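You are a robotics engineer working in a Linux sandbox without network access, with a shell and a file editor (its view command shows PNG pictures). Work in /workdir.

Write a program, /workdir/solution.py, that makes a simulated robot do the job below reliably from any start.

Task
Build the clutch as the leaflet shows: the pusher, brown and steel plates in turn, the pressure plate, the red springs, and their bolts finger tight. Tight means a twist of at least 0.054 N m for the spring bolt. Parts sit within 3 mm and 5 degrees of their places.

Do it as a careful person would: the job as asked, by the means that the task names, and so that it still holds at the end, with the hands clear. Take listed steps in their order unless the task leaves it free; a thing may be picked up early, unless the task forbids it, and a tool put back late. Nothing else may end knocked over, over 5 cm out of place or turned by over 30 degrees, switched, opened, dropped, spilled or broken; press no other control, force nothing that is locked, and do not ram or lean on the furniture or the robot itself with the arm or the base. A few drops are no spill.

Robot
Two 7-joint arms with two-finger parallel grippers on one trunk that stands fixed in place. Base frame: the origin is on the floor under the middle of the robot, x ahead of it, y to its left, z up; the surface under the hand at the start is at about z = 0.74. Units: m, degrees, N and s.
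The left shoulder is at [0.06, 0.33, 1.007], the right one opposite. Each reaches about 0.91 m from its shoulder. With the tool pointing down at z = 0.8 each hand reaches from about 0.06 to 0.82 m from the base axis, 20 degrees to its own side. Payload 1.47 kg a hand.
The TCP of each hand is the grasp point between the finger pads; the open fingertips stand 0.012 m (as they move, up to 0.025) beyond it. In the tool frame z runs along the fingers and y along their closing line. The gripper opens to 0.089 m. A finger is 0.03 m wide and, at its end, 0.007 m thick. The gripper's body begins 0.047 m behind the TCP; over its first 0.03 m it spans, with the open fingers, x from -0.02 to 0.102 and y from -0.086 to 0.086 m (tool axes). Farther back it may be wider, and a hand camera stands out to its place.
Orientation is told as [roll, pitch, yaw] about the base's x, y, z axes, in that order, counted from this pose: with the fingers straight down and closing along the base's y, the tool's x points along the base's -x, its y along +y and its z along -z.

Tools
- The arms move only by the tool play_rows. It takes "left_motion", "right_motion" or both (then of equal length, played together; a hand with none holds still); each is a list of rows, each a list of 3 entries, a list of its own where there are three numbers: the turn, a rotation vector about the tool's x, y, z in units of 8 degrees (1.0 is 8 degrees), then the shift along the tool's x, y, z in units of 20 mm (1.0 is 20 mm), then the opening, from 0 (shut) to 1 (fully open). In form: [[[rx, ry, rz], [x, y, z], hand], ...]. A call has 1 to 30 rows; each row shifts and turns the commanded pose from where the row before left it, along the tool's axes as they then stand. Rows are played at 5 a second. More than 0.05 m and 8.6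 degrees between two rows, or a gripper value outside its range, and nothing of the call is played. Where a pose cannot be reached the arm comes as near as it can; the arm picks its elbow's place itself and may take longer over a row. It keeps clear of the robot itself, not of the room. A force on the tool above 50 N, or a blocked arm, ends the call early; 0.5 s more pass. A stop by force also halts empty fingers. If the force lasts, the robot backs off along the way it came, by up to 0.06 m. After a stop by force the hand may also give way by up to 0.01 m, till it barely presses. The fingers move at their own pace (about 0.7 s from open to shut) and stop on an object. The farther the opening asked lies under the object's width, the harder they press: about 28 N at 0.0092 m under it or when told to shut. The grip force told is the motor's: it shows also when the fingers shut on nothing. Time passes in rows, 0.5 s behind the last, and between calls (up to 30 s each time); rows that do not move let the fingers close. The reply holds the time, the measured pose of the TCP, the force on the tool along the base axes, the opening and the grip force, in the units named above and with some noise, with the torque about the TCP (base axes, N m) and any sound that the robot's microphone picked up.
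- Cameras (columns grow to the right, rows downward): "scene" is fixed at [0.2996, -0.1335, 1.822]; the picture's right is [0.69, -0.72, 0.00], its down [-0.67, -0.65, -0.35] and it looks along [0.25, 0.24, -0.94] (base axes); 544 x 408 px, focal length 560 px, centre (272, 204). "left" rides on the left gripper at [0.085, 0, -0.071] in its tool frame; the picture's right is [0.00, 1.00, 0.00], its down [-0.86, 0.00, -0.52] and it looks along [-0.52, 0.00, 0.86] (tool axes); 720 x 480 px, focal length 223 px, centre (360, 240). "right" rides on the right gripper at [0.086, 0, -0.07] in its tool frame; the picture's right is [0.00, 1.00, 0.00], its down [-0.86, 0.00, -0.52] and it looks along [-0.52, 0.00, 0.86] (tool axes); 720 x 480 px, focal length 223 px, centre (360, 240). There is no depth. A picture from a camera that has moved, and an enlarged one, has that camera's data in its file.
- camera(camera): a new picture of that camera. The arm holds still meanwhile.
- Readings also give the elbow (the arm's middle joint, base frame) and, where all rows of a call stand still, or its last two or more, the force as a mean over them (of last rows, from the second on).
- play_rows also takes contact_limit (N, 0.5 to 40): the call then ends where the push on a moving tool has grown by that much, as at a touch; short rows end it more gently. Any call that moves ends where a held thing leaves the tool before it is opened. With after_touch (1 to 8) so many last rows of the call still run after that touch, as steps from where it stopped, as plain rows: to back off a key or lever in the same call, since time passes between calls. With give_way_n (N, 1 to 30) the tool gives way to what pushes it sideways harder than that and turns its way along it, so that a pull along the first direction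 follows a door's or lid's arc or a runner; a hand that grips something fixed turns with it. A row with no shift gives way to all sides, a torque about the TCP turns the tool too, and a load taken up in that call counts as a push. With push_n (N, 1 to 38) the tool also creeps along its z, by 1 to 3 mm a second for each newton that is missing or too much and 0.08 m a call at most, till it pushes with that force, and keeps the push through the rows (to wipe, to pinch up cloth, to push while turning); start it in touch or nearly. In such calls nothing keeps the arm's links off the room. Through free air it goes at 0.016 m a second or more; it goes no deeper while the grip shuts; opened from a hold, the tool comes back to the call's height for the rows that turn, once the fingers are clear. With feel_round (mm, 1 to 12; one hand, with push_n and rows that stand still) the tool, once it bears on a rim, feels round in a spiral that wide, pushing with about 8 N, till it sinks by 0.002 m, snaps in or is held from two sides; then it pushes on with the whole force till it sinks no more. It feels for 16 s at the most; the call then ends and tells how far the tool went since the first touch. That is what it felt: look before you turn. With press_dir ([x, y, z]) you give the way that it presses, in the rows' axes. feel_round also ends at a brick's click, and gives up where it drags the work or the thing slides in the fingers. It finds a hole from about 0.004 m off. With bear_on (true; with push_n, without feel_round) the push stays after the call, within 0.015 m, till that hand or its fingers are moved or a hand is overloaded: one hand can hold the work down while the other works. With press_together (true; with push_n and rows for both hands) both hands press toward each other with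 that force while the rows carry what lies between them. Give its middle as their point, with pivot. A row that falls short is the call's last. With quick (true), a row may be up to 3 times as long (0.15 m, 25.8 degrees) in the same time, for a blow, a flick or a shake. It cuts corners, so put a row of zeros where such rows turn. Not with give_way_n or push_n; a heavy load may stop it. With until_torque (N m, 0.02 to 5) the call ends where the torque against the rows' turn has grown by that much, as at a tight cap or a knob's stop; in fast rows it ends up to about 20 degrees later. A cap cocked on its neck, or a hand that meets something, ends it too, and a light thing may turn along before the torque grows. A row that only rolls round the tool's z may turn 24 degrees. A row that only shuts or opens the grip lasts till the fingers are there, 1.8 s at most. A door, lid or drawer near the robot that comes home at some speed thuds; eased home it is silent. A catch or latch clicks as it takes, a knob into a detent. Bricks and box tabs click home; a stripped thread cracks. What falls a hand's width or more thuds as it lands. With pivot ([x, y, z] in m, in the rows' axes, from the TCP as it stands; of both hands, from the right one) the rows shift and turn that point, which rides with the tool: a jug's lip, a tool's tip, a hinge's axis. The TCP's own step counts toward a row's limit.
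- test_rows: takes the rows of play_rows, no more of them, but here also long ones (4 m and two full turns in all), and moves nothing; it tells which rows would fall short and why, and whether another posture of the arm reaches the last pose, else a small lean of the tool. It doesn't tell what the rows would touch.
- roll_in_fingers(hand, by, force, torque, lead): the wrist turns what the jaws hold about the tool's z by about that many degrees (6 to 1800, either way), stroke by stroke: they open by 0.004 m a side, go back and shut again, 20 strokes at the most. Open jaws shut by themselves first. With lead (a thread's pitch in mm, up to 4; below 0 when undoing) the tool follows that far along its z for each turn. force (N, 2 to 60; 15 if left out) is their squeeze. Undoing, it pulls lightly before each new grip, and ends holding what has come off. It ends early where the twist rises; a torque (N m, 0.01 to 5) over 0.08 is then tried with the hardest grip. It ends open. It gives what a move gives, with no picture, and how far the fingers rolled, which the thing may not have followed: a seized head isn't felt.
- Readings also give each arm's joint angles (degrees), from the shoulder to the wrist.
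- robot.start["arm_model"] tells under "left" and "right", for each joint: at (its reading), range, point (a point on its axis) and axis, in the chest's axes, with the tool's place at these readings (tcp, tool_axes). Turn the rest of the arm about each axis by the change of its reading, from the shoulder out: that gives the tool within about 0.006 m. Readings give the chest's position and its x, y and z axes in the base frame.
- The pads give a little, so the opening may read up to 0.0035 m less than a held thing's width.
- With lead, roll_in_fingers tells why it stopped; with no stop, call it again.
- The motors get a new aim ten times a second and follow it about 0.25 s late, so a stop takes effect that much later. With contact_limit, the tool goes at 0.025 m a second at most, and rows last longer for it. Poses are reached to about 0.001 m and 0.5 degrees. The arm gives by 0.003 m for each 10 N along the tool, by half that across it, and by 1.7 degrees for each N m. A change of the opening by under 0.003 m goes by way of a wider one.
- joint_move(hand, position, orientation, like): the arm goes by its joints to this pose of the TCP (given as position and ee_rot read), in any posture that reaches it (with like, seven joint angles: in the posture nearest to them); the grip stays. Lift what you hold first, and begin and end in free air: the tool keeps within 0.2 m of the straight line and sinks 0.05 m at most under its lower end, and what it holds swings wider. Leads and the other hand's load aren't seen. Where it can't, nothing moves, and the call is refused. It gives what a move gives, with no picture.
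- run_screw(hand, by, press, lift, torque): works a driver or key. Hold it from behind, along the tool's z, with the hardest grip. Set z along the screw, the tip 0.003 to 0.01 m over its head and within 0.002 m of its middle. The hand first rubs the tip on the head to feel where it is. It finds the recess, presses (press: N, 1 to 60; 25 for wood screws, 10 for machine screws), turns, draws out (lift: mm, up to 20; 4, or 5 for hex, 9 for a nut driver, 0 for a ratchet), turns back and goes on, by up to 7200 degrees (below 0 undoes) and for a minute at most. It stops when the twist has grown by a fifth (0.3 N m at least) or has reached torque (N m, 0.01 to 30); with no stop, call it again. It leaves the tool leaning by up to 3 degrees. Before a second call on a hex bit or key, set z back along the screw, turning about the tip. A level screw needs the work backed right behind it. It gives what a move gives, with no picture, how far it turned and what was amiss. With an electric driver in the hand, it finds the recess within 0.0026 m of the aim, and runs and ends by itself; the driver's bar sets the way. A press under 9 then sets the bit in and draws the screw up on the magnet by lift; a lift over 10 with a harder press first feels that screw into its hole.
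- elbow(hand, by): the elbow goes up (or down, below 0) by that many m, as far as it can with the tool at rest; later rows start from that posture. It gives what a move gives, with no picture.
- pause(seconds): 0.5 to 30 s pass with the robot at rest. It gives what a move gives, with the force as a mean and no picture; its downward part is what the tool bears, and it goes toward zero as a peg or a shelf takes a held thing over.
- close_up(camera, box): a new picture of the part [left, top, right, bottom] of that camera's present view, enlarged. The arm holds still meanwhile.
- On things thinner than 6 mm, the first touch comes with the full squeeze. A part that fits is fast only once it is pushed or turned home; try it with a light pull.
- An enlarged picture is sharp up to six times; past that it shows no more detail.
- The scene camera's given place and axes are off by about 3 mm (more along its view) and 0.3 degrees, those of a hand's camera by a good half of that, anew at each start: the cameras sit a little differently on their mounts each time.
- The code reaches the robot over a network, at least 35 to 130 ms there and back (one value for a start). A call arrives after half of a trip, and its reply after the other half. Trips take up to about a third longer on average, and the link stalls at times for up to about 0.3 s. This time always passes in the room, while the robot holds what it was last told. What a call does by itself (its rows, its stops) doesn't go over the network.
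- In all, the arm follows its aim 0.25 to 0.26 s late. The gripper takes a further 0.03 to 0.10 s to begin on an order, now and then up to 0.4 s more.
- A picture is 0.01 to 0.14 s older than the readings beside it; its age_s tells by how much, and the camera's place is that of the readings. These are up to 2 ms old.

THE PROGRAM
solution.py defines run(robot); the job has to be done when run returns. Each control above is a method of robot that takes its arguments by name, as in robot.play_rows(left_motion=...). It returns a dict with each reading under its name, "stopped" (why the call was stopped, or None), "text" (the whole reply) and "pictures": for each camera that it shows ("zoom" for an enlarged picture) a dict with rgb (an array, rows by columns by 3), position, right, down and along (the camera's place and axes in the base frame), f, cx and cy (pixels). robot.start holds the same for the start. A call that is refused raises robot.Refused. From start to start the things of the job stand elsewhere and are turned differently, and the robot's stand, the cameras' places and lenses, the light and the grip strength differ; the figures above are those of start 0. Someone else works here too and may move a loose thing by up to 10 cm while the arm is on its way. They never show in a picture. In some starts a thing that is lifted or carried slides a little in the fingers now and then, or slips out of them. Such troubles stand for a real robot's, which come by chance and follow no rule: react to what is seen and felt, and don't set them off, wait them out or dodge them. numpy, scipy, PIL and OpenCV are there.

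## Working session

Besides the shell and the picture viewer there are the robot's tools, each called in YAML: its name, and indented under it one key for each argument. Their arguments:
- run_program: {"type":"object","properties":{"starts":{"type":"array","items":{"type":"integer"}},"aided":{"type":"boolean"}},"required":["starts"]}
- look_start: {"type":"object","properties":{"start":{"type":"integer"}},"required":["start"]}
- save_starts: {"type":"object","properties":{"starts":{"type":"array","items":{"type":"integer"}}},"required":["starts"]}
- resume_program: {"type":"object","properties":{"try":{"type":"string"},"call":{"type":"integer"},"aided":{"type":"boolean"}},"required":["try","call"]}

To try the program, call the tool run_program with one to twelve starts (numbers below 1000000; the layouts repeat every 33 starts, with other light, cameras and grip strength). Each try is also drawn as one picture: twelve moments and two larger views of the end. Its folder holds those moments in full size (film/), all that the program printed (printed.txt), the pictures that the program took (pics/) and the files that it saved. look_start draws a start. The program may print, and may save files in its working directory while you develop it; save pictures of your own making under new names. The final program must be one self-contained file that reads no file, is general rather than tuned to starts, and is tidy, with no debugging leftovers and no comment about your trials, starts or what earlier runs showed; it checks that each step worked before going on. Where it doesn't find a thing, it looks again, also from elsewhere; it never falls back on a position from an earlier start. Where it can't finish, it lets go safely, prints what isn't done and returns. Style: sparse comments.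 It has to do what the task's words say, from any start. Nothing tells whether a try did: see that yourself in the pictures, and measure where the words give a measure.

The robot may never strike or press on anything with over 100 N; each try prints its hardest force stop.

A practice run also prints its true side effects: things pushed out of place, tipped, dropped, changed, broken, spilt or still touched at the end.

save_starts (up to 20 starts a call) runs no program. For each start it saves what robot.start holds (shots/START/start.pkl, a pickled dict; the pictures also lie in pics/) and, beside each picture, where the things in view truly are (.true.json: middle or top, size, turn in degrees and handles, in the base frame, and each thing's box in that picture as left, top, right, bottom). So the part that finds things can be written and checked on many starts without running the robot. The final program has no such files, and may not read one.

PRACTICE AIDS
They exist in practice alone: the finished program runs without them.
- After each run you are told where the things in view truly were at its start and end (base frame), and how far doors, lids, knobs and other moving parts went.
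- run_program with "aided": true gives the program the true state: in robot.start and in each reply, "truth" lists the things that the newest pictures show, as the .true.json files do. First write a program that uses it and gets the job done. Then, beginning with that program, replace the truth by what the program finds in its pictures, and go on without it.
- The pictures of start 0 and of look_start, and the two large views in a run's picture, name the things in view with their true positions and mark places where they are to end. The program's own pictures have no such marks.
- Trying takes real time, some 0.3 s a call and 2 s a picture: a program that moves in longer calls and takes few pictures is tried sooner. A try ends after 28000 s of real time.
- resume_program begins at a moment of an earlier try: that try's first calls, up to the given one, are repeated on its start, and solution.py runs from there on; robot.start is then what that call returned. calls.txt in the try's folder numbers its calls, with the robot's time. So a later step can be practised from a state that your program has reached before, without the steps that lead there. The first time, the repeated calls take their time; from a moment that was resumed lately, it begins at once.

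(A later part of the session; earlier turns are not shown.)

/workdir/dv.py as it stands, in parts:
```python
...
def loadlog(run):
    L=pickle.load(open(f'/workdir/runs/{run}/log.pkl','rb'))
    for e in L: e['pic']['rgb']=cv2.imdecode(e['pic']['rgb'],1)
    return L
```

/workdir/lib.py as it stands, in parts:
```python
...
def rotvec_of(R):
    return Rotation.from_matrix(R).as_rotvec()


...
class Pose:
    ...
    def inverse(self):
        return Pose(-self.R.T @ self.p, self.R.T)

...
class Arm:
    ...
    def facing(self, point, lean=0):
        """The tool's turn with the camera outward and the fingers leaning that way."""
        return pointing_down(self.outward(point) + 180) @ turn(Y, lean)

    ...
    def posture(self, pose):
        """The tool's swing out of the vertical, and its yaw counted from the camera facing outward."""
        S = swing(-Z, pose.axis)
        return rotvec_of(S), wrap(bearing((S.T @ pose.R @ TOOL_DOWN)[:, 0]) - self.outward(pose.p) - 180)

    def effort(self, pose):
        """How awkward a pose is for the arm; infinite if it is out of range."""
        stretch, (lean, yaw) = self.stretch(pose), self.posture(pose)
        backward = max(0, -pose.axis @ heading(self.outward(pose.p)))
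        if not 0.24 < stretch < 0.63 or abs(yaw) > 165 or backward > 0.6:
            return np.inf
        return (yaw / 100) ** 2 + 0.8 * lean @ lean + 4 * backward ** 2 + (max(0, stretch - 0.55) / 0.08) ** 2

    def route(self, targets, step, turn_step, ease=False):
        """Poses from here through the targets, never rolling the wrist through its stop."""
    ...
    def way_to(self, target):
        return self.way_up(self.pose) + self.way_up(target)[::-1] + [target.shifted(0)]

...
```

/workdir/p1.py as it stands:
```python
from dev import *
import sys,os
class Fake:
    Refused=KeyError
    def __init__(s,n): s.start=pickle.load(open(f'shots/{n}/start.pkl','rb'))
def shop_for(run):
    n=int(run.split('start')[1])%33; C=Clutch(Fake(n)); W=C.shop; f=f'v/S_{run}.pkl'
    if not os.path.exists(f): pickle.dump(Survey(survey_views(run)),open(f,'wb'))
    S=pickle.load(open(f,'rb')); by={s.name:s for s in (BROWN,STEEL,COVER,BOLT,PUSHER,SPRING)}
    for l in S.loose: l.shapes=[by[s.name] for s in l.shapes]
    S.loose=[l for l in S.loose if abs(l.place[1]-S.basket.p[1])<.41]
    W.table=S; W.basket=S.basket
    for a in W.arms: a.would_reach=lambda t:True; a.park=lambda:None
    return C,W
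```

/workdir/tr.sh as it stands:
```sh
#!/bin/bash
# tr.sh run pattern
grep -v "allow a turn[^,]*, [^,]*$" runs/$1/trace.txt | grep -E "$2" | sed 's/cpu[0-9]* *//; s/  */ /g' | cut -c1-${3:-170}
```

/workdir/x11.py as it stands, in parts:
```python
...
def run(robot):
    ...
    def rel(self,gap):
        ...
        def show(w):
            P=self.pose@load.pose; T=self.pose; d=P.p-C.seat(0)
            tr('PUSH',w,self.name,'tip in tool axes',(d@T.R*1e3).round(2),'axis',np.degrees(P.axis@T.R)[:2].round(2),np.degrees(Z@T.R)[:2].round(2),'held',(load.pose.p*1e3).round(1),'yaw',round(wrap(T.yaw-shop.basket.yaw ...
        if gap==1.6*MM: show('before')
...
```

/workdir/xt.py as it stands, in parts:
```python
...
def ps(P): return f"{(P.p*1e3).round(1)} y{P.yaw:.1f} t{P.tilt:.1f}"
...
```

run_program:
  starts: [700,711,720,724,697,707,723,694,695,698,701,703]

```text
start 700: the program ran to its end; ended at 456 s after 255 calls; force stops 0; side effects: none; picture: runs/034_start700/film.png
truly, at the start (base frame, m): clutch basket middle [0.536, 0.101, 0.788], turned -89.0 degrees; friction plate middle [0.477, 0.44, 0.761], turned -90.0 degrees; friction plate middle [0.477, 0.3, 0.761], turned -81.0 degrees; friction plate middle [0.617, 0.44, 0.761], turned -104.0 degrees; friction plate middle [0.617, 0.3, 0.761], turned -85.0 degrees; steel plate middle [0.483, -0.077, 0.761], turned -83.0 degrees; steel plate middle [0.483, -0.217, 0.761], turned -94.0 degrees; steel plate middle [0.623, -0.077, 0.761], turned -78.0 degrees; pressure plate middle [0.623, -0.217, 0.771], turned -80.0 degrees; clutch pusher middle [0.755, -0.182, 0.751], turned 17.0 degrees; clutch spring middle [0.686, 0.004, 0.752], turned -6.0 degrees; clutch spring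 middle [0.745, 0.278, 0.753], turned 173.0 degrees; clutch spring middle [0.412, 0.185, 0.753], turned -40.0 degrees; clutch spring middle [0.757, 0.181, 0.753], turned 180.0 degrees; spring bolt middle [0.669, 0.14, 0.76], turned 120.0 degrees; spring bolt middle [0.641, 0.216, 0.75], turned -48.0 degrees
truly, at the end (base frame, m): clutch basket middle [0.536, 0.101, 0.788], turned -89.0 degrees; friction plate middle [0.477, 0.44, 0.761], turned -90.0 degrees; friction plate middle [0.477, 0.3, 0.761], turned -81.0 degrees; friction plate middle [0.617, 0.44, 0.761], turned -104.0 degrees; friction plate middle [0.617, 0.3, 0.761], turned -85.0 degrees; steel plate middle [0.483, -0.077, 0.761], turned -83.0 degrees; steel plate middle [0.483, -0.217, 0.761], turned -94.0 degrees; steel plate middle [0.623, -0.077, 0.761], turned -78.0 degrees; pressure plate middle [0.623, -0.217, 0.771], turned -80.0 degrees; clutch pusher middle [0.536, 0.101, 0.796], turned 55.0 degrees; clutch spring middle [0.686, 0.004, 0.752], turned -6.0 degrees; clutch spring middle [0.745, 0.278, 0.753], turned 173.0 degrees; clutch spring middle [0.412, 0.185, 0.753], turned -40.0 degrees; clutch spring middle [0.757, 0.181, 0.753], turned 180.0 degrees; spring bolt middle [0.669, 0.14, 0.76], turned 120.0 degrees; spring bolt middle [0.641, 0.216, 0.75], turned -48.0 degrees
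pusher 4 True
parts ['bol', 'spr', 'bol', 'spr', 'spr', 'bol', 'spr', 'bol'] hard ["['bolt']@[778.  30. 751.]"]
dragged bolt True [-11.  -1.   1.] (right, G(end-1 [759.6  28.3 781.1] y0.0 t140.0 c0.7))

start 711: the program ran to its end; ended at 391 s after 211 calls; force stops 0; side effects: none; picture: runs/034_start711/film.png
truly, at the start (base frame, m): clutch basket middle [0.528, 0.06, 0.788], turned -90.0 degrees; friction plate middle [0.436, 0.418, 0.761], turned -97.0 degrees; friction plate middle [0.419, 0.279, 0.761], turned -88.0 degrees; friction plate middle [0.575, 0.401, 0.761], turned -111.0 degrees; friction plate middle [0.557, 0.262, 0.761], turned -92.0 degrees; steel plate middle [0.547, -0.14, 0.761], turned -83.0 degrees; steel plate middle [0.548, -0.28, 0.761], turned -94.0 degrees; steel plate middle [0.687, -0.139, 0.761], turned -78.0 degrees; pressure plate middle [0.688, -0.279, 0.771], turned -80.0 degrees; clutch pusher middle [0.432, -0.025, 0.751], turned -81.0 degrees; clutch spring middle [0.678, -0.022, 0.761], turned -31.0 degrees; clutch spring middle [0.797, 0.269, 0.753], turned -103.0 degrees; clutch spring middle [0.623, 0.079, 0.753], turned 109.0 degrees; clutch spring middle [0.754, 0.033, 0.753], turned -177.0 degrees; spring bolt middle [0.423, 0.146, 0.752], turned -22.0 degrees; spring bolt middle [0.628, 0.128, 0.752], turned 122.0 degrees
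truly, at the end (base frame, m): clutch basket middle [0.528, 0.06, 0.788], turned -90.0 degrees; friction plate middle [0.436, 0.418, 0.761], turned -97.0 degrees; friction plate middle [0.419, 0.279, 0.761], turned -88.0 degrees; friction plate middle [0.575, 0.401, 0.761], turned -111.0 degrees; friction plate middle [0.557, 0.262, 0.761], turned -92.0 degrees; steel plate middle [0.547, -0.14, 0.761], turned -83.0 degrees; steel plate middle [0.548, -0.28, 0.761], turned -94.0 degrees; steel plate middle [0.687, -0.139, 0.761], turned -78.0 degrees; pressure plate middle [0.688, -0.279, 0.771], turned -80.0 degrees; clutch pusher middle [0.528, 0.06, 0.796], turned -92.0 degrees; clutch spring middle [0.678, -0.022, 0.761], turned -31.0 degrees; clutch spring middle [0.797, 0.269, 0.753], turned -103.0 degrees; clutch spring middle [0.623, 0.079, 0.753], turned 109.0 degrees; clutch spring middle [0.754, 0.033, 0.753], turned -177.0 degrees; spring bolt middle [0.423, 0.146, 0.752], turned -22.0 degrees; spring bolt middle [0.628, 0.128, 0.752], turned 122.0 degrees
pusher 4 True
parts ['spr', 'bol', 'bol', 'bol', 'spr', 'spr', 'bol', 'spr'] hard ["['bolt']@[779. -20. 751.]"]
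dragged bolt True [-11.  -4.   1.] (right, G(end-1 [760.7 -24.1 780.4] y0.0 t140.0 c0.7))

start 720: the program ran to its end; ended at 412 s after 229 calls; force stops 0; side effects: none; picture: runs/034_start720/film.png
truly, at the start (base frame, m): clutch basket middle [0.464, 0.044, 0.788], turned -7.0 degrees; friction plate middle [0.51, 0.447, 0.761], turned -99.0 degrees; friction plate middle [0.489, 0.309, 0.761], turned -90.0 degrees; friction plate middle [0.648, 0.426, 0.761], turned -113.0 degrees; friction plate middle [0.627, 0.288, 0.761], turned -94.0 degrees; steel plate middle [0.504, -0.126, 0.761], turned -87.0 degrees; steel plate middle [0.496, -0.265, 0.761], turned -98.0 degrees; steel plate middle [0.644, -0.134, 0.761], turned -82.0 degrees; pressure plate middle [0.635, -0.274, 0.771], turned -84.0 degrees; clutch pusher middle [0.672, 0.126, 0.758], turned -17.0 degrees; clutch spring middle [0.604, 0.108, 0.748], turned 87.0 degrees; clutch spring middle [0.799, -0.201, 0.753], turned 109.0 degrees; clutch spring middle [0.613, -0.036, 0.748], turned -41.0 degrees; clutch spring middle [0.628, 0.167, 0.748], turned 4.0 degrees; spring bolt middle [0.774, 0.058, 0.75], turned -120.0 degrees; spring bolt middle [0.752, 0.143, 0.752], turned 133.0 degrees
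truly, at the end (base frame, m): clutch basket middle [0.464, 0.044, 0.788], turned -7.0 degrees; friction plate middle [0.51, 0.447, 0.761], turned -99.0 degrees; friction plate middle [0.489, 0.309, 0.761], turned -90.0 degrees; friction plate middle [0.648, 0.426, 0.761], turned -113.0 degrees; friction plate middle [0.627, 0.288, 0.761], turned -94.0 degrees; steel plate middle [0.504, -0.126, 0.761], turned -87.0 degrees; steel plate middle [0.496, -0.265, 0.761], turned -98.0 degrees; steel plate middle [0.644, -0.134, 0.761], turned -82.0 degrees; pressure plate middle [0.635, -0.274, 0.771], turned -84.0 degrees; clutch pusher middle [0.464, 0.045, 0.796], turned -5.0 degrees; clutch spring middle [0.604, 0.108, 0.748], turned 87.0 degrees; clutch spring middle [0.799, -0.201, 0.753], turned 109.0 degrees; clutch spring middle [0.607, -0.034, 0.748], turned -41.0 degrees; clutch spring middle [0.628, 0.167, 0.748], turned 4.0 degrees; spring bolt middle [0.761, 0.055, 0.752], turned -133.0 degrees; spring bolt middle [0.752, 0.143, 0.752], turned 133.0 degrees
pusher 4 True
parts ['spr', 'spr', 'bol', 'spr', 'bol', 'bol', 'bol', 'spr'] hard ["['spring']@[613. -36. 748.]", "['bolt']@[774.  58. 750.]"]
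dragged spring True [-6.  2. -0.] (right, G(end0 [607.4 -34.2 767.7] y48.7 t180.0 c0.2))
dragged bolt True [-13.  -3.   3.] (left, G(end-1 [755.5  55.2 781.6] y-0.0 t150.0 c0.5))

start 724: the program ran to its end; ended at 479 s after 286 calls; force stops 0; side effects: none; picture: runs/034_start724/film.png
truly, at the start (base frame, m): clutch basket middle [0.528, 0.06, 0.788], turned -90.0 degrees; friction plate middle [0.523, 0.385, 0.761], turned -90.0 degrees; friction plate middle [0.523, 0.245, 0.761], turned -81.0 degrees; friction plate middle [0.663, 0.385, 0.761], turned -104.0 degrees; friction plate middle [0.663, 0.245, 0.761], turned -85.0 degrees; steel plate middle [0.519, -0.135, 0.761], turned -83.0 degrees; steel plate middle [0.521, -0.275, 0.761], turned -94.0 degrees; steel plate middle [0.659, -0.133, 0.761], turned -78.0 degrees; pressure plate middle [0.661, -0.273, 0.771], turned -80.0 degrees; clutch pusher middle [0.755, 0.096, 0.747], turned 3.0 degrees; clutch spring middle [0.78, 0.302, 0.753], turned -12.0 degrees; clutch spring middle [0.787, -0.184, 0.753], turned 53.0 degrees; clutch spring middle [0.671, 0.052, 0.761], turned 85.0 degrees; clutch spring middle [0.642, 0.012, 0.761], turned -49.0 degrees; spring bolt middle [0.659, 0.112, 0.76], turned -22.0 degrees; spring bolt middle [0.426, 0.156, 0.752], turned 12.0 degrees
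truly, at the end (base frame, m): clutch basket middle [0.528, 0.06, 0.788], turned -90.0 degrees; friction plate middle [0.523, 0.385, 0.761], turned -90.0 degrees; friction plate middle [0.523, 0.245, 0.761], turned -81.0 degrees; friction plate middle [0.663, 0.385, 0.761], turned -104.0 degrees; friction plate middle [0.663, 0.245, 0.761], turned -85.0 degrees; steel plate middle [0.519, -0.135, 0.761], turned -83.0 degrees; steel plate middle [0.521, -0.275, 0.761], turned -94.0 degrees; steel plate middle [0.659, -0.133, 0.761], turned -78.0 degrees; pressure plate middle [0.661, -0.273, 0.771], turned -80.0 degrees; clutch pusher middle [0.528, 0.061, 0.796], turned 116.0 degrees; clutch spring middle [0.78, 0.302, 0.753], turned -12.0 degrees; clutch spring middle [0.787, -0.184, 0.753], turned 53.0 degrees; clutch spring middle [0.671, 0.052, 0.761], turned 85.0 degrees; clutch spring middle [0.642, 0.012, 0.761], turned -49.0 degrees; spring bolt middle [0.659, 0.112, 0.76], turned -22.0 degrees; spring bolt middle [0.426, 0.156, 0.752], turned 12.0 degrees
pusher 4 True
parts ['spr', 'bol', 'bol', 'spr', 'bol', 'bol', 'spr', 'spr'] hard ["['bolt']@[779.  25. 751.]"]
dragged bolt True [-11.   2.   1.] (left, G(end-1 [761.   26.9 781.4] y0.0 t140.0 c0.7))

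start 697: the program ran to its end; ended at 482 s after 271 calls; force stops 0; side effects: none; picture: runs/034_start697/film.png
truly, at the start (base frame, m): clutch basket middle [0.528, 0.06, 0.788], turned -90.0 degrees; friction plate middle [0.509, 0.444, 0.761], turned -94.0 degrees; friction plate middle [0.499, 0.305, 0.761], turned -85.0 degrees; friction plate middle [0.649, 0.434, 0.761], turned -108.0 degrees; friction plate middle [0.638, 0.294, 0.761], turned -89.0 degrees; steel plate middle [0.442, -0.131, 0.761], turned -81.0 degrees; steel plate middle [0.448, -0.271, 0.761], turned -92.0 degrees; steel plate middle [0.582, -0.125, 0.761], turned -76.0 degrees; pressure plate middle [0.588, -0.265, 0.771], turned -78.0 degrees; clutch pusher middle [0.642, 0.06, 0.765], turned 90.0 degrees; clutch spring middle [0.711, 0.183, 0.753], turned 171.0 degrees; clutch spring middle [0.616, 0.128, 0.748], turned -95.0 degrees; clutch spring middle [0.41, 0.048, 0.753], turned 2.0 degrees; clutch spring middle [0.7, -0.072, 0.753], turned 84.0 degrees; spring bolt middle [0.626, 0.009, 0.752], turned -74.0 degrees; spring bolt middle [0.745, 0.055, 0.752], turned -115.0 degrees
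truly, at the end (base frame, m): clutch basket middle [0.528, 0.06, 0.788], turned -90.0 degrees; friction plate middle [0.509, 0.444, 0.761], turned -94.0 degrees; friction plate middle [0.499, 0.305, 0.761], turned -85.0 degrees; friction plate middle [0.649, 0.434, 0.761], turned -108.0 degrees; friction plate middle [0.638, 0.294, 0.761], turned -89.0 degrees; steel plate middle [0.442, -0.131, 0.761], turned -81.0 degrees; steel plate middle [0.448, -0.271, 0.761], turned -92.0 degrees; steel plate middle [0.582, -0.125, 0.761], turned -76.0 degrees; pressure plate middle [0.588, -0.265, 0.771], turned -78.0 degrees; clutch pusher middle [0.528, 0.06, 0.796], turned 71.0 degrees; clutch spring middle [0.711, 0.183, 0.753], turned 171.0 degrees; clutch spring middle [0.614, 0.133, 0.748], turned -95.0 degrees; clutch spring middle [0.41, 0.048, 0.753], turned 2.0 degrees; clutch spring middle [0.7, -0.072, 0.753], turned 84.0 degrees; spring bolt middle [0.626, 0.009, 0.752], turned -74.0 degrees; spring bolt middle [0.745, 0.055, 0.752], turned -115.0 degrees
Trouble with the survey: the left hand cannot get where it should
pusher 4 True
parts ['bol', 'spr', 'spr', 'bol', 'spr', 'bol', 'spr', 'bol'] hard ["['spring']@[616. 128. 747.]"]
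dragged spring True [-2.  6.  0.] (left, G(end0 [618.2 133.1 770.5] y-5.1 t160.0 c1.3))

start 707: the program ran to its end; ended at 400 s after 226 calls; force stops 0; side effects: none; picture: runs/034_start707/film.png
truly, at the start (base frame, m): clutch basket middle [0.528, 0.06, 0.788], turned -90.0 degrees; friction plate middle [0.523, 0.385, 0.761], turned -90.0 degrees; friction plate middle [0.523, 0.245, 0.761], turned -81.0 degrees; friction plate middle [0.663, 0.385, 0.761], turned -104.0 degrees; friction plate middle [0.663, 0.245, 0.761], turned -85.0 degrees; steel plate middle [0.543, -0.126, 0.761], turned -80.0 degrees; steel plate middle [0.551, -0.266, 0.761], turned -91.0 degrees; steel plate middle [0.683, -0.119, 0.761], turned -75.0 degrees; pressure plate middle [0.691, -0.258, 0.771], turned -77.0 degrees; clutch pusher middle [0.761, 0.353, 0.751], turned 121.0 degrees; clutch spring middle [0.767, 0.308, 0.753], turned -75.0 degrees; clutch spring middle [0.408, 0.107, 0.753], turned -98.0 degrees; clutch spring middle [0.615, 0.085, 0.753], turned 41.0 degrees; clutch spring middle [0.622, 0.138, 0.753], turned 97.0 degrees; spring bolt middle [0.427, 0.191, 0.752], turned -50.0 degrees; spring bolt middle [0.678, 0.079, 0.76], turned -10.0 degrees
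truly, at the end (base frame, m): clutch basket middle [0.528, 0.06, 0.788], turned -90.0 degrees; friction plate middle [0.523, 0.385, 0.761], turned -90.0 degrees; friction plate middle [0.523, 0.245, 0.761], turned -81.0 degrees; friction plate middle [0.663, 0.385, 0.761], turned -104.0 degrees; friction plate middle [0.663, 0.245, 0.761], turned -85.0 degrees; steel plate middle [0.543, -0.126, 0.761], turned -80.0 degrees; steel plate middle [0.551, -0.266, 0.761], turned -91.0 degrees; steel plate middle [0.683, -0.119, 0.761], turned -75.0 degrees; pressure plate middle [0.691, -0.258, 0.771], turned -77.0 degrees; clutch pusher middle [0.528, 0.06, 0.796], turned 166.0 degrees; clutch spring middle [0.767, 0.308, 0.753], turned -75.0 degrees; clutch spring middle [0.408, 0.107, 0.753], turned -98.0 degrees; clutch spring middle [0.616, 0.088, 0.748], turned 107.0 degrees; clutch spring middle [0.622, 0.138, 0.753], turned 97.0 degrees; spring bolt middle [0.427, 0.191, 0.752], turned -50.0 degrees; spring bolt middle [0.678, 0.079, 0.76], turned -10.0 degrees
pusher 4 True
parts ['spr', 'spr', 'spr', 'bol', 'bol', 'bol', 'bol', 'spr'] hard ["['spring']@[614.  85. 753.]"]
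dragged spring True [ 1.  3. -5.] None

start 723: the program ran to its end; ended at 432 s after 260 calls; force stops 0; side effects: none; picture: runs/034_start723/film.png
truly, at the start (base frame, m): clutch basket middle [0.578, 0.01, 0.788], turned -90.0 degrees; friction plate middle [0.528, 0.416, 0.761], turned -113.0 degrees; friction plate middle [0.473, 0.288, 0.761], turned -104.0 degrees; friction plate middle [0.657, 0.361, 0.761], turned -127.0 degrees; friction plate middle [0.601, 0.232, 0.761], turned -108.0 degrees; steel plate middle [0.603, -0.191, 0.761], turned -82.0 degrees; steel plate middle [0.606, -0.331, 0.761], turned -93.0 degrees; steel plate middle [0.743, -0.188, 0.761], turned -77.0 degrees; pressure plate middle [0.746, -0.328, 0.771], turned -79.0 degrees; clutch pusher middle [0.692, 0.01, 0.764], turned 90.0 degrees; clutch spring middle [0.673, 0.058, 0.753], turned -170.0 degrees; clutch spring middle [0.662, -0.029, 0.754], turned 89.0 degrees; clutch spring middle [0.807, 0.005, 0.753], turned -37.0 degrees; clutch spring middle [0.732, -0.06, 0.761], turned 1.0 degrees; spring bolt middle [0.474, 0.086, 0.752], turned -65.0 degrees; spring bolt middle [0.685, -0.071, 0.76], turned 118.0 degrees
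truly, at the end (base frame, m): clutch basket middle [0.578, 0.01, 0.788], turned -90.0 degrees; friction plate middle [0.528, 0.416, 0.761], turned -113.0 degrees; friction plate middle [0.473, 0.288, 0.761], turned -104.0 degrees; friction plate middle [0.657, 0.361, 0.761], turned -127.0 degrees; friction plate middle [0.601, 0.232, 0.761], turned -108.0 degrees; steel plate middle [0.603, -0.191, 0.761], turned -82.0 degrees; steel plate middle [0.606, -0.331, 0.761], turned -93.0 degrees; steel plate middle [0.743, -0.188, 0.761], turned -77.0 degrees; pressure plate middle [0.746, -0.328, 0.771], turned -79.0 degrees; clutch pusher middle [0.578, 0.01, 0.796], turned 42.0 degrees; clutch spring middle [0.673, 0.058, 0.753], turned -170.0 degrees; clutch spring middle [0.664, -0.035, 0.753], turned 57.0 degrees; clutch spring middle [0.807, 0.005, 0.753], turned -37.0 degrees; clutch spring middle [0.732, -0.06, 0.761], turned 1.0 degrees; spring bolt middle [0.474, 0.086, 0.752], turned -65.0 degrees; spring bolt middle [0.685, -0.071, 0.76], turned 118.0 degrees
pusher 4 True
parts ['spr', 'spr', 'bol', 'bol', 'bol', 'spr', 'bol', 'spr'] hard ["['spring']@[663. -30. 754.]"]
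dragged spring True [ 2. -6. -1.] (right, G(end0 [668.5 -34.  774.3] y16.6 t168.0 c0.8))

start 694: the program ran to its end; ended at 489 s after 296 calls; force stops 0; side effects: none; picture: runs/034_start694/film.png
truly, at the start (base frame, m): clutch basket middle [0.517, 0.053, 0.788], turned -82.0 degrees; friction plate middle [0.498, 0.403, 0.761], turned -91.0 degrees; friction plate middle [0.495, 0.263, 0.761], turned -82.0 degrees; friction plate middle [0.638, 0.399, 0.761], turned -105.0 degrees; friction plate middle [0.635, 0.259, 0.761], turned -86.0 degrees; steel plate middle [0.526, -0.131, 0.761], turned -84.0 degrees; steel plate middle [0.524, -0.271, 0.761], turned -95.0 degrees; steel plate middle [0.666, -0.133, 0.761], turned -79.0 degrees; pressure plate middle [0.664, -0.273, 0.771], turned -81.0 degrees; clutch pusher middle [0.759, 0.012, 0.751], turned -16.0 degrees; clutch spring middle [0.751, 0.241, 0.753], turned 60.0 degrees; clutch spring middle [0.346, 0.033, 0.753], turned 77.0 degrees; clutch spring middle [0.672, 0.04, 0.761], turned 90.0 degrees; clutch spring middle [0.612, 0.019, 0.748], turned 99.0 degrees; spring bolt middle [0.693, 0.162, 0.752], turned -106.0 degrees; spring bolt middle [0.772, 0.325, 0.752], turned -54.0 degrees
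truly, at the end (base frame, m): clutch basket middle [0.517, 0.053, 0.788], turned -82.0 degrees; friction plate middle [0.498, 0.403, 0.761], turned -91.0 degrees; friction plate middle [0.495, 0.263, 0.761], turned -82.0 degrees; friction plate middle [0.638, 0.399, 0.761], turned -105.0 degrees; friction plate middle [0.635, 0.259, 0.761], turned -86.0 degrees; steel plate middle [0.526, -0.131, 0.761], turned -84.0 degrees; steel plate middle [0.524, -0.271, 0.761], turned -95.0 degrees; steel plate middle [0.666, -0.133, 0.761], turned -79.0 degrees; pressure plate middle [0.664, -0.273, 0.771], turned -81.0 degrees; clutch pusher middle [0.517, 0.053, 0.796], turned -25.0 degrees; clutch spring middle [0.751, 0.241, 0.753], turned 60.0 degrees; clutch spring middle [0.346, 0.033, 0.753], turned 77.0 degrees; clutch spring middle [0.672, 0.04, 0.761], turned 90.0 degrees; clutch spring middle [0.612, 0.026, 0.748], turned 98.0 degrees; spring bolt middle [0.693, 0.162, 0.752], turned -106.0 degrees; spring bolt middle [0.772, 0.325, 0.752], turned -54.0 degrees
pusher 4 True
parts ['spr', 'spr', 'spr', 'bol', 'bol', 'bol', 'spr', 'bol'] hard ["['spring']@[612.  19. 748.]"]
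dragged spring True [ 1.  8. -0.] (left, G(end0 [612.4  26.1 767.7] y8.0 t180.0 c0.0))

start 695: the program ran to its end; ended at 408 s after 239 calls; force stops 0; side effects: none; picture: runs/034_start695/film.png
truly, at the start (base frame, m): clutch basket middle [0.485, 0.114, 0.788], turned -84.0 degrees; friction plate middle [0.472, 0.5, 0.761], turned -118.0 degrees; friction plate middle [0.407, 0.376, 0.761], turned -109.0 degrees; friction plate middle [0.596, 0.435, 0.761], turned -132.0 degrees; friction plate middle [0.531, 0.311, 0.761], turned -113.0 degrees; steel plate middle [0.523, -0.075, 0.761], turned -83.0 degrees; steel plate middle [0.523, -0.215, 0.761], turned -94.0 degrees; steel plate middle [0.663, -0.075, 0.761], turned -78.0 degrees; pressure plate middle [0.663, -0.215, 0.771], turned -80.0 degrees; clutch pusher middle [0.757, -0.152, 0.751], turned -18.0 degrees; clutch spring middle [0.598, 0.14, 0.761], turned -155.0 degrees; clutch spring middle [0.633, 0.13, 0.761], turned 100.0 degrees; clutch spring middle [0.73, 0.247, 0.753], turned 75.0 degrees; clutch spring middle [0.752, 0.025, 0.753], turned -140.0 degrees; spring bolt middle [0.587, 0.037, 0.75], turned -115.0 degrees; spring bolt middle [0.753, 0.122, 0.752], turned 37.0 degrees
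truly, at the end (base frame, m): clutch basket middle [0.485, 0.114, 0.788], turned -84.0 degrees; friction plate middle [0.472, 0.5, 0.761], turned -118.0 degrees; friction plate middle [0.407, 0.376, 0.761], turned -109.0 degrees; friction plate middle [0.596, 0.435, 0.761], turned -132.0 degrees; friction plate middle [0.531, 0.311, 0.761], turned -113.0 degrees; steel plate middle [0.523, -0.075, 0.761], turned -83.0 degrees; steel plate middle [0.523, -0.215, 0.761], turned -94.0 degrees; steel plate middle [0.663, -0.075, 0.761], turned -78.0 degrees; pressure plate middle [0.663, -0.215, 0.771], turned -80.0 degrees; clutch pusher middle [0.486, 0.115, 0.796], turned 10.0 degrees; clutch spring middle [0.598, 0.14, 0.761], turned -155.0 degrees; clutch spring middle [0.633, 0.13, 0.761], turned 100.0 degrees; clutch spring middle [0.73, 0.247, 0.753], turned 75.0 degrees; clutch spring middle [0.752, 0.025, 0.753], turned -140.0 degrees; spring bolt middle [0.587, 0.037, 0.75], turned -115.0 degrees; spring bolt middle [0.753, 0.122, 0.752], turned 37.0 degrees
pusher 4 True
parts ['spr', 'bol', 'spr', 'bol', 'bol', 'bol', 'spr', 'spr'] hard []

start 698: the program ran to its end; ended at 316 s after 180 calls; force stops 0; side effects: none; picture: runs/034_start698/film.png
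truly, at the start (base frame, m): clutch basket middle [0.528, 0.06, 0.788], turned -90.0 degrees; friction plate middle [0.512, 0.439, 0.761], turned -94.0 degrees; friction plate middle [0.502, 0.299, 0.761], turned -85.0 degrees; friction plate middle [0.652, 0.429, 0.761], turned -108.0 degrees; friction plate middle [0.642, 0.289, 0.761], turned -89.0 degrees; steel plate middle [0.523, -0.125, 0.761], turned -83.0 degrees; steel plate middle [0.523, -0.265, 0.761], turned -94.0 degrees; steel plate middle [0.663, -0.125, 0.761], turned -78.0 degrees; pressure plate middle [0.663, -0.265, 0.771], turned -80.0 degrees; clutch pusher middle [0.626, 0.121, 0.751], turned 113.0 degrees; clutch spring middle [0.663, 0.097, 0.761], turned -151.0 degrees; clutch spring middle [0.334, 0.059, 0.753], turned 158.0 degrees; clutch spring middle [0.751, 0.16, 0.753], turned -86.0 degrees; clutch spring middle [0.654, -0.015, 0.761], turned 57.0 degrees; spring bolt middle [0.43, 0.12, 0.752], turned -19.0 degrees; spring bolt middle [0.77, 0.065, 0.752], turned 16.0 degrees
truly, at the end (base frame, m): clutch basket middle [0.528, 0.06, 0.788], turned -90.0 degrees; friction plate middle [0.512, 0.439, 0.761], turned -94.0 degrees; friction plate middle [0.502, 0.299, 0.761], turned -85.0 degrees; friction plate middle [0.652, 0.429, 0.761], turned -108.0 degrees; friction plate middle [0.642, 0.289, 0.761], turned -89.0 degrees; steel plate middle [0.523, -0.125, 0.761], turned -83.0 degrees; steel plate middle [0.523, -0.265, 0.761], turned -94.0 degrees; steel plate middle [0.663, -0.125, 0.761], turned -78.0 degrees; pressure plate middle [0.663, -0.265, 0.771], turned -80.0 degrees; clutch pusher middle [0.528, 0.06, 0.796], turned 161.0 degrees; clutch spring middle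 [0.663, 0.097, 0.761], turned -151.0 degrees; clutch spring middle [0.334, 0.059, 0.753], turned 158.0 degrees; clutch spring middle [0.751, 0.16, 0.753], turned -86.0 degrees; clutch spring middle [0.654, -0.015, 0.761], turned 57.0 degrees; spring bolt middle [0.43, 0.12, 0.752], turned -19.0 degrees; spring bolt middle [0.77, 0.065, 0.752], turned 16.0 degrees
pusher 4 True
parts ['bol', 'spr', 'spr', 'spr', 'bol', 'bol', 'spr', 'bol'] hard []

start 701: the program ran to its end; ended at 523 s after 296 calls; force stops 0; side effects: none; picture: runs/034_start701/film.png
truly, at the start (base frame, m): clutch basket middle [0.528, 0.01, 0.788], turned -90.0 degrees; friction plate middle [0.491, 0.367, 0.761], turned -88.0 degrees; friction plate middle [0.497, 0.227, 0.761], turned -79.0 degrees; friction plate middle [0.63, 0.373, 0.761], turned -102.0 degrees; friction plate middle [0.636, 0.233, 0.761], turned -83.0 degrees; steel plate middle [0.498, -0.191, 0.761], turned -79.0 degrees; steel plate middle [0.506, -0.331, 0.761], turned -90.0 degrees; steel plate middle [0.637, -0.183, 0.761], turned -74.0 degrees; pressure plate middle [0.646, -0.323, 0.771], turned -76.0 degrees; clutch pusher middle [0.678, 0.093, 0.758], turned -61.0 degrees; clutch spring middle [0.417, 0.002, 0.753], turned -136.0 degrees; clutch spring middle [0.623, -0.079, 0.753], turned -71.0 degrees; clutch spring middle [0.404, 0.069, 0.753], turned -144.0 degrees; clutch spring middle [0.69, -0.058, 0.761], turned 3.0 degrees; spring bolt middle [0.684, 0.001, 0.76], turned 58.0 degrees; spring bolt middle [0.637, -0.017, 0.76], turned -132.0 degrees
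truly, at the end (base frame, m): clutch basket middle [0.528, 0.01, 0.788], turned -90.0 degrees; friction plate middle [0.491, 0.367, 0.761], turned -88.0 degrees; friction plate middle [0.497, 0.227, 0.761], turned -79.0 degrees; friction plate middle [0.63, 0.373, 0.761], turned -102.0 degrees; friction plate middle [0.636, 0.233, 0.761], turned -83.0 degrees; steel plate middle [0.498, -0.191, 0.761], turned -79.0 degrees; steel plate middle [0.506, -0.331, 0.761], turned -90.0 degrees; steel plate middle [0.637, -0.183, 0.761], turned -74.0 degrees; pressure plate middle [0.646, -0.323, 0.771], turned -76.0 degrees; clutch pusher middle [0.528, 0.01, 0.796], turned -74.0 degrees; clutch spring middle [0.417, 0.002, 0.753], turned -136.0 degrees; clutch spring middle [0.623, -0.079, 0.753], turned -71.0 degrees; clutch spring middle [0.404, 0.069, 0.753], turned -144.0 degrees; clutch spring middle [0.69, -0.058, 0.761], turned 3.0 degrees; spring bolt middle [0.684, 0.001, 0.76], turned 58.0 degrees; spring bolt middle [0.637, -0.017, 0.76], turned -132.0 degrees
pusher the pusher left the left hand
pusher 4 True
parts ['spr', 'bol', 'spr', 'spr', 'bol', 'spr', 'bol', 'bol'] hard []

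start 703: the program ran to its end; ended at 426 s after 242 calls; force stops 0; side effects: none; picture: runs/034_start703/film.png
truly, at the start (base frame, m): clutch basket middle [0.549, 0.043, 0.788], turned -90.0 degrees; friction plate middle [0.535, 0.449, 0.761], turned -97.0 degrees; friction plate middle [0.519, 0.31, 0.761], turned -88.0 degrees; friction plate middle [0.674, 0.433, 0.761], turned -111.0 degrees; friction plate middle [0.658, 0.294, 0.761], turned -92.0 degrees; steel plate middle [0.573, -0.125, 0.761], turned -83.0 degrees; steel plate middle [0.573, -0.265, 0.761], turned -94.0 degrees; steel plate middle [0.713, -0.125, 0.761], turned -78.0 degrees; pressure plate middle [0.713, -0.265, 0.771], turned -80.0 degrees; clutch pusher middle [0.684, 0.164, 0.758], turned -169.0 degrees; clutch spring middle [0.734, -0.016, 0.753], turned 102.0 degrees; clutch spring middle [0.794, -0.024, 0.753], turned 133.0 degrees; clutch spring middle [0.722, 0.08, 0.761], turned 92.0 degrees; clutch spring middle [0.84, -0.207, 0.753], turned 115.0 degrees; spring bolt middle [0.745, 0.164, 0.764], turned 14.0 degrees; spring bolt middle [0.826, 0.304, 0.752], turned 173.0 degrees
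truly, at the end (base frame, m): clutch basket middle [0.549, 0.043, 0.788], turned -90.0 degrees; friction plate middle [0.535, 0.449, 0.761], turned -97.0 degrees; friction plate middle [0.519, 0.31, 0.761], turned -88.0 degrees; friction plate middle [0.674, 0.433, 0.761], turned -111.0 degrees; friction plate middle [0.658, 0.294, 0.761], turned -92.0 degrees; steel plate middle [0.573, -0.125, 0.761], turned -83.0 degrees; steel plate middle [0.573, -0.265, 0.761], turned -94.0 degrees; steel plate middle [0.713, -0.125, 0.761], turned -78.0 degrees; pressure plate middle [0.713, -0.265, 0.771], turned -80.0 degrees; clutch pusher middle [0.549, 0.043, 0.796], turned -148.0 degrees; clutch spring middle [0.734, -0.016, 0.753], turned 102.0 degrees; clutch spring middle [0.794, -0.024, 0.753], turned 133.0 degrees; clutch spring middle [0.722, 0.08, 0.761], turned 92.0 degrees; clutch spring middle [0.84, -0.207, 0.753], turned 115.0 degrees; spring bolt middle [0.745, 0.164, 0.764], turned 14.0 degrees; spring bolt middle [0.826, 0.304, 0.752], turned 173.0 degrees
pusher 4 True
parts ['bol', 'bol', 'spr', 'spr', 'bol', 'spr', 'bol', 'spr'] hard ["['bolt']@[635. 109. 747.]"]
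dragged bolt True [ 7. 14.  0.] (left, G(end1 [646.1 115.9 774. ] y-61.8 t152.7 c2.0))
```

```bash
cd /workdir; for d in runs/034_*; do echo $d; grep -E "PUSH |short|stop " $d/trace.txt | awk '$1<330' | sed 's/^ *\([0-9.]*\) c[0-9]* cpu[0-9]* */\1 /; s/tip in tool axes//; s/stopped in row.*lies/../; s/  */ /g; s/held \[[^]]*\]//; s/off \[[^]]*\]//' | grep -v " stop " | cut -c1-150 | head -12; done; ./tr.sh 034_start697 '.' 170 | grep -B12 "! calibrate\|! survey" | head -30
```

```text
runs/034_start694
309.6 PUSH before right [ -0.98 1.35 -59.26] axis [-0.31 0.01] [-0.3 0. ]  yaw 11.7  w 16.4 [1.6, -1.8, 0.0]
310.6 PUSH after right [ -0.49 1.06 -59.86] axis [-0.31 0.01] [-0.3 0.1]  yaw 11.6  w 17.2 [0.9, -1.9, -2.3]
runs/034_start695
288.1 PUSH before right [-5.000e-02 -9.000e-01 -6.096e+01] axis [-0.02 0. ] [-0.2 -0.1]  yaw 12.3  w 16.5 [0.8, -0.4, 0.0]
289.1 PUSH after right [ 4.000e-02 -2.300e-01 -6.076e+01] axis [-0.02 0. ] [-0.2 -0.1]  yaw 12.3  w 17.7 [0.8, -1.2, 0.5]
runs/034_start697
320.9 short left 2.1 [528.2 60.6 842.7] y12.0 t179.8
320.9 PUSH before left [ 0.96 0.22 -63.08] axis [-0.02 0.01] [0.2 0.1]  yaw 11.9  w 16.9 [0.5, 0.2, -1.2]
321.9 PUSH after left [ 1.14 0.91 -63.37] axis [-0.02 0.01] [0.3 0.2]  yaw 11.8  w 17.9 [3.7, -0.6, -1.5]
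runs/034_start698
177.3 PUSH before left [-8.100e-01 -4.000e-02 -6.044e+01] axis [-0.87 0.01] [-0.6 -0.1]  yaw 11.9  w 16.7 [1.4, -0.2, 0.2]
178.2 PUSH after left [ -0.28 0.42 -60.65] axis [-0.87 0.01] [-0.5 0. ]  yaw 11.9  w 17.1 [1.6, -1.6, -0.3]
runs/034_start700
301.5 PUSH before right [ 1.04 0.99 -60.11] axis [1.06 0. ] [0.8 0.3]  yaw 11.9  w 16.6 [1.4, -0.2, -1.1]
302.6 PUSH after right [ 2.110e+00 4.000e-02 -6.059e+01] axis [1.06 0. ] [ 1.1 -0.2]  yaw 11.9  w 17.4 [2.5, -0.7, -0.5]
runs/034_start701
runs/034_start703
217.3 PUSH before left [ -1.4 0.96 -61.34] axis [-0.67 0. ] [-0.9 0.1]  yaw 12.0  w 16.9 [0.3, -0.4, -0.4]
218.3 PUSH after left [ -1.18 1.32 -61.64] axis [-0.67 0. ] [-0.9 0.1]  yaw 12.0  w 17.5 [2.5, -2.3, 0.4]
242.2 PUSH before left [ 0.47 -0.19 -60.78] axis [-0.34 -0. ] [-0.2 0.1]  yaw 12.0  w 17.0 [-0.8, -0.1, -0.5]
243.3 PUSH after left [ 0.5 0.12 -60.78] axis [-0.34 -0. ] [-0.2 0.1]  yaw 12.0  w 17.9 [0.4, -0.8, -0.1]
runs/034_start707
247.3 PUSH before left [ -0.11 0.93 -60.83] axis [-0.55 0. ] [-0.4 0.2]  yaw 12.4  w 16.8 [0.0, 0.5, -0.6]
248.3 PUSH after left [-6.000e-02 9.800e-01 -6.093e+01] axis [-0.55 0. ] [-0.4 0.1]  yaw 12.5  w 17.5 [1.7, 0.2, -0.1]
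runs/034_start711
204.7 PUSH before right [ -0.5 0.12 -60.58] axis [-0.61 -0. ] [-0.6 0.1]  yaw 12.0  w 16.8 [0.5, -1.0, -0.3]
205.7 PUSH after right [ -0.6 0.09 -60.68] axis [-0.61 -0. ] [-0.6 0.1]  yaw 11.9  w 18.0 [0.1, 0.2, 0.8]
runs/034_start720
200.4 PUSH before left [ 0.1 0.88 -60.23] axis [-0.35 -0.01] [-0.2 0.3]  yaw 12.0  w 16.7 [0.3, 0.2, -0.3]
201.9 PUSH after left [ 0.44 1.3 -60.33] axis [-0.35 -0.01] [-0.1 0.3]  yaw 12.0  w 17.1 [1.0, -1.5, -0.8]
runs/034_start723
243.5 short left 1.2 [578.4 10.7 842.3] y11.9 t179.0
243.5 PUSH before left [ 1.93 -0.18 -62.19] axis [ 1.16 -0. ] [ 1. -0.]  yaw 11.8  w 16.9 [1.2, -0.2, -0.3]
244.4 PUSH after left [ 2.22 0.16 -63.38] axis [ 1.16 -0. ] [1.2 0.2]  yaw 11.7  w 17.9 [3.4, -0.9, -0.8]
runs/034_start724
274.8 PUSH before left [ 1.08 0.9 -62.04] axis [-0.09 -0. ] [0.1 0.3]  yaw 11.9  w 16.8 [7.2, -1.5, 1.2]
276.2 PUSH after left [ 1.05 1.33 -62.24] axis [-0.09 -0. ] [0.1 0.2]  yaw 11.9  w 17.5 [1.9, -2.7, 0.9]
299.4 short left 1.8 [527.8 60.3 844.1] y12.0 t179.7
299.4 PUSH before left [ 0.68 -0.65 -62.78] axis [-0.15 0.01] [ 0. -0.3]  yaw 11.9  w 16.6 [1.2, -0.3, 1.1]
300.5 PUSH after left [ 0.67 -0.51 -63.09] axis [-0.15 0.01] [ 0.1 -0.2]  yaw 11.9  w 18.6 [3.7, -1.6, 0.1]
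```

```bash
cd /workdir; ./tr.sh 034_start697 '.' 190 | head -30; sed -n 1,60p runs/034_start697/calls.txt | cut -c1-150 | sed -n 14,34p; grep -l "cannot get" runs/03*/printed.txt
```

```text
 0.0 c0 ===== survey 0 rss88
 0.0 c0 > survey 
 3.6 c1 jump left [ 360. 400.2 1077.2] y-10.0 t180.0 -> None [-10.7, -33.4, -1.7, 129.1, -1.0, 84.1, -22.2]
 6.9 c2 jump right [ 360. -399.8 1077.2] y10.0 t180.0 -> None [-10.5, -33.3, -1.9, 128.9, -1.0, 84.3, -21.9]
 19.2 c10 jump left [ 360. 400.2 1077.2] y-10.0 t180.0 -> None [-12.4, -33.1, -0.5, 128.9, -0.3, 84.3, -22.9]
 30.5 c17 jump right [ 360. -399.8 1077.2] y10.0 t180.0 -> None [-12.1, -33.4, -0.8, 129.0, -0.4, 84.3, -22.7]
 30.5 c17 sup find_basket (v0, v1, v2, v3, v4, v5) wall [526.7 57.5 740. ] y90.0 t0.0 0.61
 30.5 c17 sup find_basket (v2, v3, v4) wall [ 582.9 -254.5 740. ] y173.6 t0.0 0.27
 30.5 c17 sup find_basket (v3) wall [ 832.3 -519.3 740. ] y-0.2 t0.0 0.00
 30.5 c17 survey -> None [526.7 57.5 740. ] y90.0 t0.0 T([573.3 370. 740. ] y175.6 t0.0, [ 514.8 -199.8 740. ] y2.4 t0.0) R([682. 60.7 740. ] y-0.1 t0.0) bol[624, 6, 755] spr[614, 126, 755] 
 30.5 c17 > calibrate left
 57.7 c31 sup calibrate (v6, v7, v8, v9, v10, v11, v12) hub [527.9 59.9 739.9] y90.1 t0.0 0.75
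 57.7 c31 calibrate left -> None [ 83.4 0.3 -68.9]
 57.7 c31 > calibrate right
 64.2 c33 jump left [ 360. 400.2 1077.2] y-10.0 t180.0 -> None [-12.6, -33.2, -0.3, 129.0, -0.3, 84.1, -22.8]
 85.8 c47 sup calibrate (v13, v14, v15, v16, v17, v18, v19) hub [528. 60. 739.8] y90.0 t0.0 0.71
 85.8 c47 calibrate right -> None [ 86.3 -1.8 -72.3]
 85.8 c47 > survey 
 92.4 c49 jump right [ 360. -399.8 1077.2] y10.0 t180.0 -> None [-12.1, -33.2, -0.7, 128.9, -0.3, 84.2, -22.6]
 104.6 c57 jump left [ 360. 400.2 1077.2] y-10.0 t180.0 -> None [-12.6, -33.2, -0.5, 128.9, -0.2, 84.2, -22.9]
 118.7 c65 jump right [ 360. -399.8 1077.2] y10.0 t180.0 -> None [-11.4, -33.3, -1.2, 129.0, -0.6, 84.2, -22.4]
 118.7 c65 sup find_basket (v20, v21, v22, v23, v24, v25) wall [527. 60. 740.] y90.0 t0.0 0.75
 118.7 c65 sup find_basket (v22, v23, v24) wall [ 584.3 -251.2 740. ] y174.2 t0.0 0.33
 118.7 c65 survey -> None [527. 60. 740.] y90.0 t0.0 T([573. 368.7 740. ] y175.7 t0.0, [ 514.2 -197.8 740. ] y2.5 t0.0) R([681.5 60. 740. ] y-0.1 t0.0) bol[624, 8, 755] spr[614, 128, 755] bo
 118.7 c65 > view_basket left
 132.5 c68 jump left [ 360. 400.2 1077.2] y-10.0 t180.0 -> None [-12.1, -33.2, -0.8, 129.0, -0.4, 84.2, -22.6]
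 136.1 c69 ! view_basket the left hand cannot get where it should
 140.2 c71 jump left [ 360. 400.2 1077.2] y-10.0 t180.0 -> None [-12.4, -33.2, -0.7, 128.9, -0.2, 84.2, -23.0]
 140.2 c71 > survey 
 152.1 c79 jump left [ 360. 400.2 1077.2] y-10.0 t180.0 -> None [-12.4, -33.4, -0.5, 129.0, -0.2, 84.1, -22.7]
14 25.2 s close_up
15 28.0 s play_rows
16 28.1 s close_up
17 30.5 s joint_move
18 39.5 s play_rows
19 39.5 s close_up
20 41.5 s play_rows
21 41.5 s close_up
22 43.5 s play_rows
23 43.6 s close_up
24 45.8 s play_rows
25 45.8 s close_up
26 49.6 s play_rows
27 49.6 s close_up
28 55.8 s play_rows
29 55.9 s close_up
30 57.7 s play_rows
31 57.7 s close_up
32 62.9 s play_rows
33 64.2 s joint_move
34 67.8 s play_rows
runs/030_start262/printed.txt
runs/034_start697/printed.txt
```

```bash
cd /workdir; ./tr.sh 030_start262 '.' 190 | grep -B9 -A2 "cannot get" | head -30; sed -n 64,74p runs/034_start697/calls.txt; cat > t.py <<'EOF'
from p1 import *
C,W=shop_for('034_start697')
L=loadlog('034_start697'); a=W.arms[0]
a.camera=Pose(*L[20]['camera'])
a.latest.update({'left_position':[.360,.4002,1.0772],'left_ee_rot':[0,0,170.],'left_joint angles':[-12.1,-33.2,-.8,129,-.4,84.2,-22.6]})
for bx,by in ((.527,.06),(.528,.06)):
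    centre=np.array([bx,by,.813]); R=a.facing(centre); T=Pose(centre+.2*Z-R@a.camera.p,R)
    P=a.pose
    st=a.route(a.way_to(T),.035,7.5,True)
    for s in st: P=P@s
    print(ps(T),ps(P),len(st),a.posture(T),a.effort(T))
EOF
python3 t.py
```

```text
 1669.9 c974 sup bolt_height (v194) bolt [508.7 41.2 823.5] y0.0 t0.0 0.43
 1669.9 c974 sup bolt_height (v194) bolt [508.6 41.2 828.6] y0.0 t0.1 0.74
 1669.9 c974 sup bolt_height (v194) bolt [508.7 41.2 828.7] y0.0 t0.1 0.74
 1669.9 c974 sup bolt_height (v194) bolt [508.7 41.2 828.9] y-0.0 t0.0 0.74
 1669.9 c974 sup bolt_height (v194) bolt [508.7 41.2 831.2] y0.0 t0.0 0.58
 1669.9 c974 bolt_height left 1 M -> 6.729 
 1734.5 c981 note left roll_in_fingers {'fingers rolled': '1090.0', 'strokes': '7'}
 1738.0 c983 note left play_rows {'left hand out of reach, approached as far as the arm can': 'row 8 (row 8: joint 7 at its end (1 is at the shoulder); sho'}
 1743.8 c986 jump left [ 360. 400.1 1077.1] y-10.0 t180.0 -> None [-12.5, -33.5, -0.5, 129.1, -0.1, 84.1, -22.6]
 1748.0 c987 ! bolt_height the left hand cannot get where it should
 1748.0 c987 ! tighten the left hand cannot get where it should
 1752.8 c989 jump left [ 360. 400.1 1077.1] y-10.0 t180.0 -> None [-12.7, -33.2, -0.5, 129.0, -0.1, 84.2, -23.2]
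 1752.8 c989 > survey 
64 117.9 s play_rows
65 118.7 s joint_move
66 129.6 s play_rows
67 131.0 s play_rows
68 132.5 s joint_move
69 136.1 s play_rows
70 139.4 s play_rows
71 140.2 s joint_move
72 141.8 s play_rows
73 141.8 s close_up
74 144.6 s play_rows
[454.9 102.  944.1] yaw -30.0 tilt 180.0 [454.9 102.  944.1] yaw -30.0 tilt 180.0 15 (array([ 0.0000000e+00, -2.0000889e-06,  0.0000000e+00]), np.float64(-0.0331517597974198)) 1.0990711805106384e-07
[455.9 101.9 944.1] yaw -30.0 tilt 180.0 [455.9 101.9 944.1] yaw -30.0 tilt 180.0 15 (array([ 0.0000000e+00, -2.0000889e-06,  0.0000000e+00]), np.float64(-0.033088946661166574)) 1.0949103939903453e-07
```

```bash
cd /workdir; cat > t.py <<'EOF'
from p1 import *
C,W=shop_for('034_start697')
L=loadlog('034_start697'); a=W.arms[0]
a.camera=Pose(*L[20]['camera']); rng=np.random.default_rng(0); bad=0
for i in range(4000):
    a.latest.update({'left_position':[.360,.4002,1.0772],'left_ee_rot':list(np.round([0,0,170.]+rng.normal(0,.04,3),1)),'left_joint angles':[-12.1,-33.2,-.8,129,-.4,84.2,-22.6]})
    centre=np.array([.527,.06,.813])+rng.normal(0,1e-4,3)*[1,1,0]; R=a.facing(centre); T=Pose(centre+.2*Z-R@a.camera.p,R)
    P=a.pose
    rows=a.rows(a.route(a.way_to(T),.035,7.5,True))['left_motion']
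    for r,s,_ in rows: P=P@Pose(np.array(s)*.02,Rotation.from_rotvec(np.radians(r)*8).as_matrix())
    e=P.inverse()@T
    if np.linalg.norm(e.p)>1e-5 or np.linalg.norm(rotvec_of(e.R))>1e-4 or len(rows)!=15: bad+=1; print(ps(P),len(rows))
print(bad)
print([ (e['tag'],e['hand'],e['t'],(e['hands'][0][0]*1e3).round(1)) for e in L[24:30]])
EOF
python3 t.py | tail; grep -n "" runs/034_start697/trace.txt | sed -n 22,30p | cut -c1-260
```

```text
0
[('survey', 'right', 110.6, array([ 371. , -170.4, 1102.7])), ('survey', 'right', 113.4, array([ 375.4,  107.2, 1102.5])), ('survey', 'left', 141.8, array([ 350.6,  350.3, 1107.9])), ('survey', 'left', 144.6, array([ 602.4,  349.5, 1107. ])), ('survey', 'left', 147.5, array([ 604.7,   69.1, 1109.2])), ('survey', 'right', 155.1, array([ 600.8, -212. , 1103.6]))]
22:  118.7 c65 cpu9      sup find_basket (v20, v21, v22, v23, v24, v25) wall [527.  60. 740.] y90.0 t0.0 0.75
23:  118.7 c65 cpu9      sup find_basket (v22, v23, v24) wall [ 584.3 -251.2  740. ] y174.2 t0.0 0.33
24:  118.7 c65 cpu15   survey  -> None [527.  60. 740.] y90.0 t0.0 T([573.  368.7 740. ] y175.7 t0.0, [ 514.2 -197.8  740. ] y2.5 t0.0) R([681.5  60.  740. ] y-0.1 t0.0) bol[624, 8, 755] spr[614, 128, 755] bol[642, 60, 767] spr[410, 48, 755] bol[676, 84, 767] 
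25:  118.7 c65 cpu15 > view_basket  left
26:  132.5 c68 cpu15   jump left [ 360.   400.2 1077.2] y-10.0 t180.0 -> None [-12.1, -33.2, -0.8, 129.0, -0.4, 84.2, -22.6]
27:  136.1 c69 cpu15 ! view_basket the left hand cannot get where it should
28:  140.2 c71 cpu15   jump left [ 360.   400.2 1077.2] y-10.0 t180.0 -> None [-12.4, -33.2, -0.7, 128.9, -0.2, 84.2, -23.0]
29:  140.2 c71 cpu15 > survey 
30:  152.1 c79 cpu15   jump left [ 360.   400.2 1077.2] y-10.0 t180.0 -> None [-12.4, -33.4, -0.5, 129.0, -0.2, 84.1, -22.7]
```

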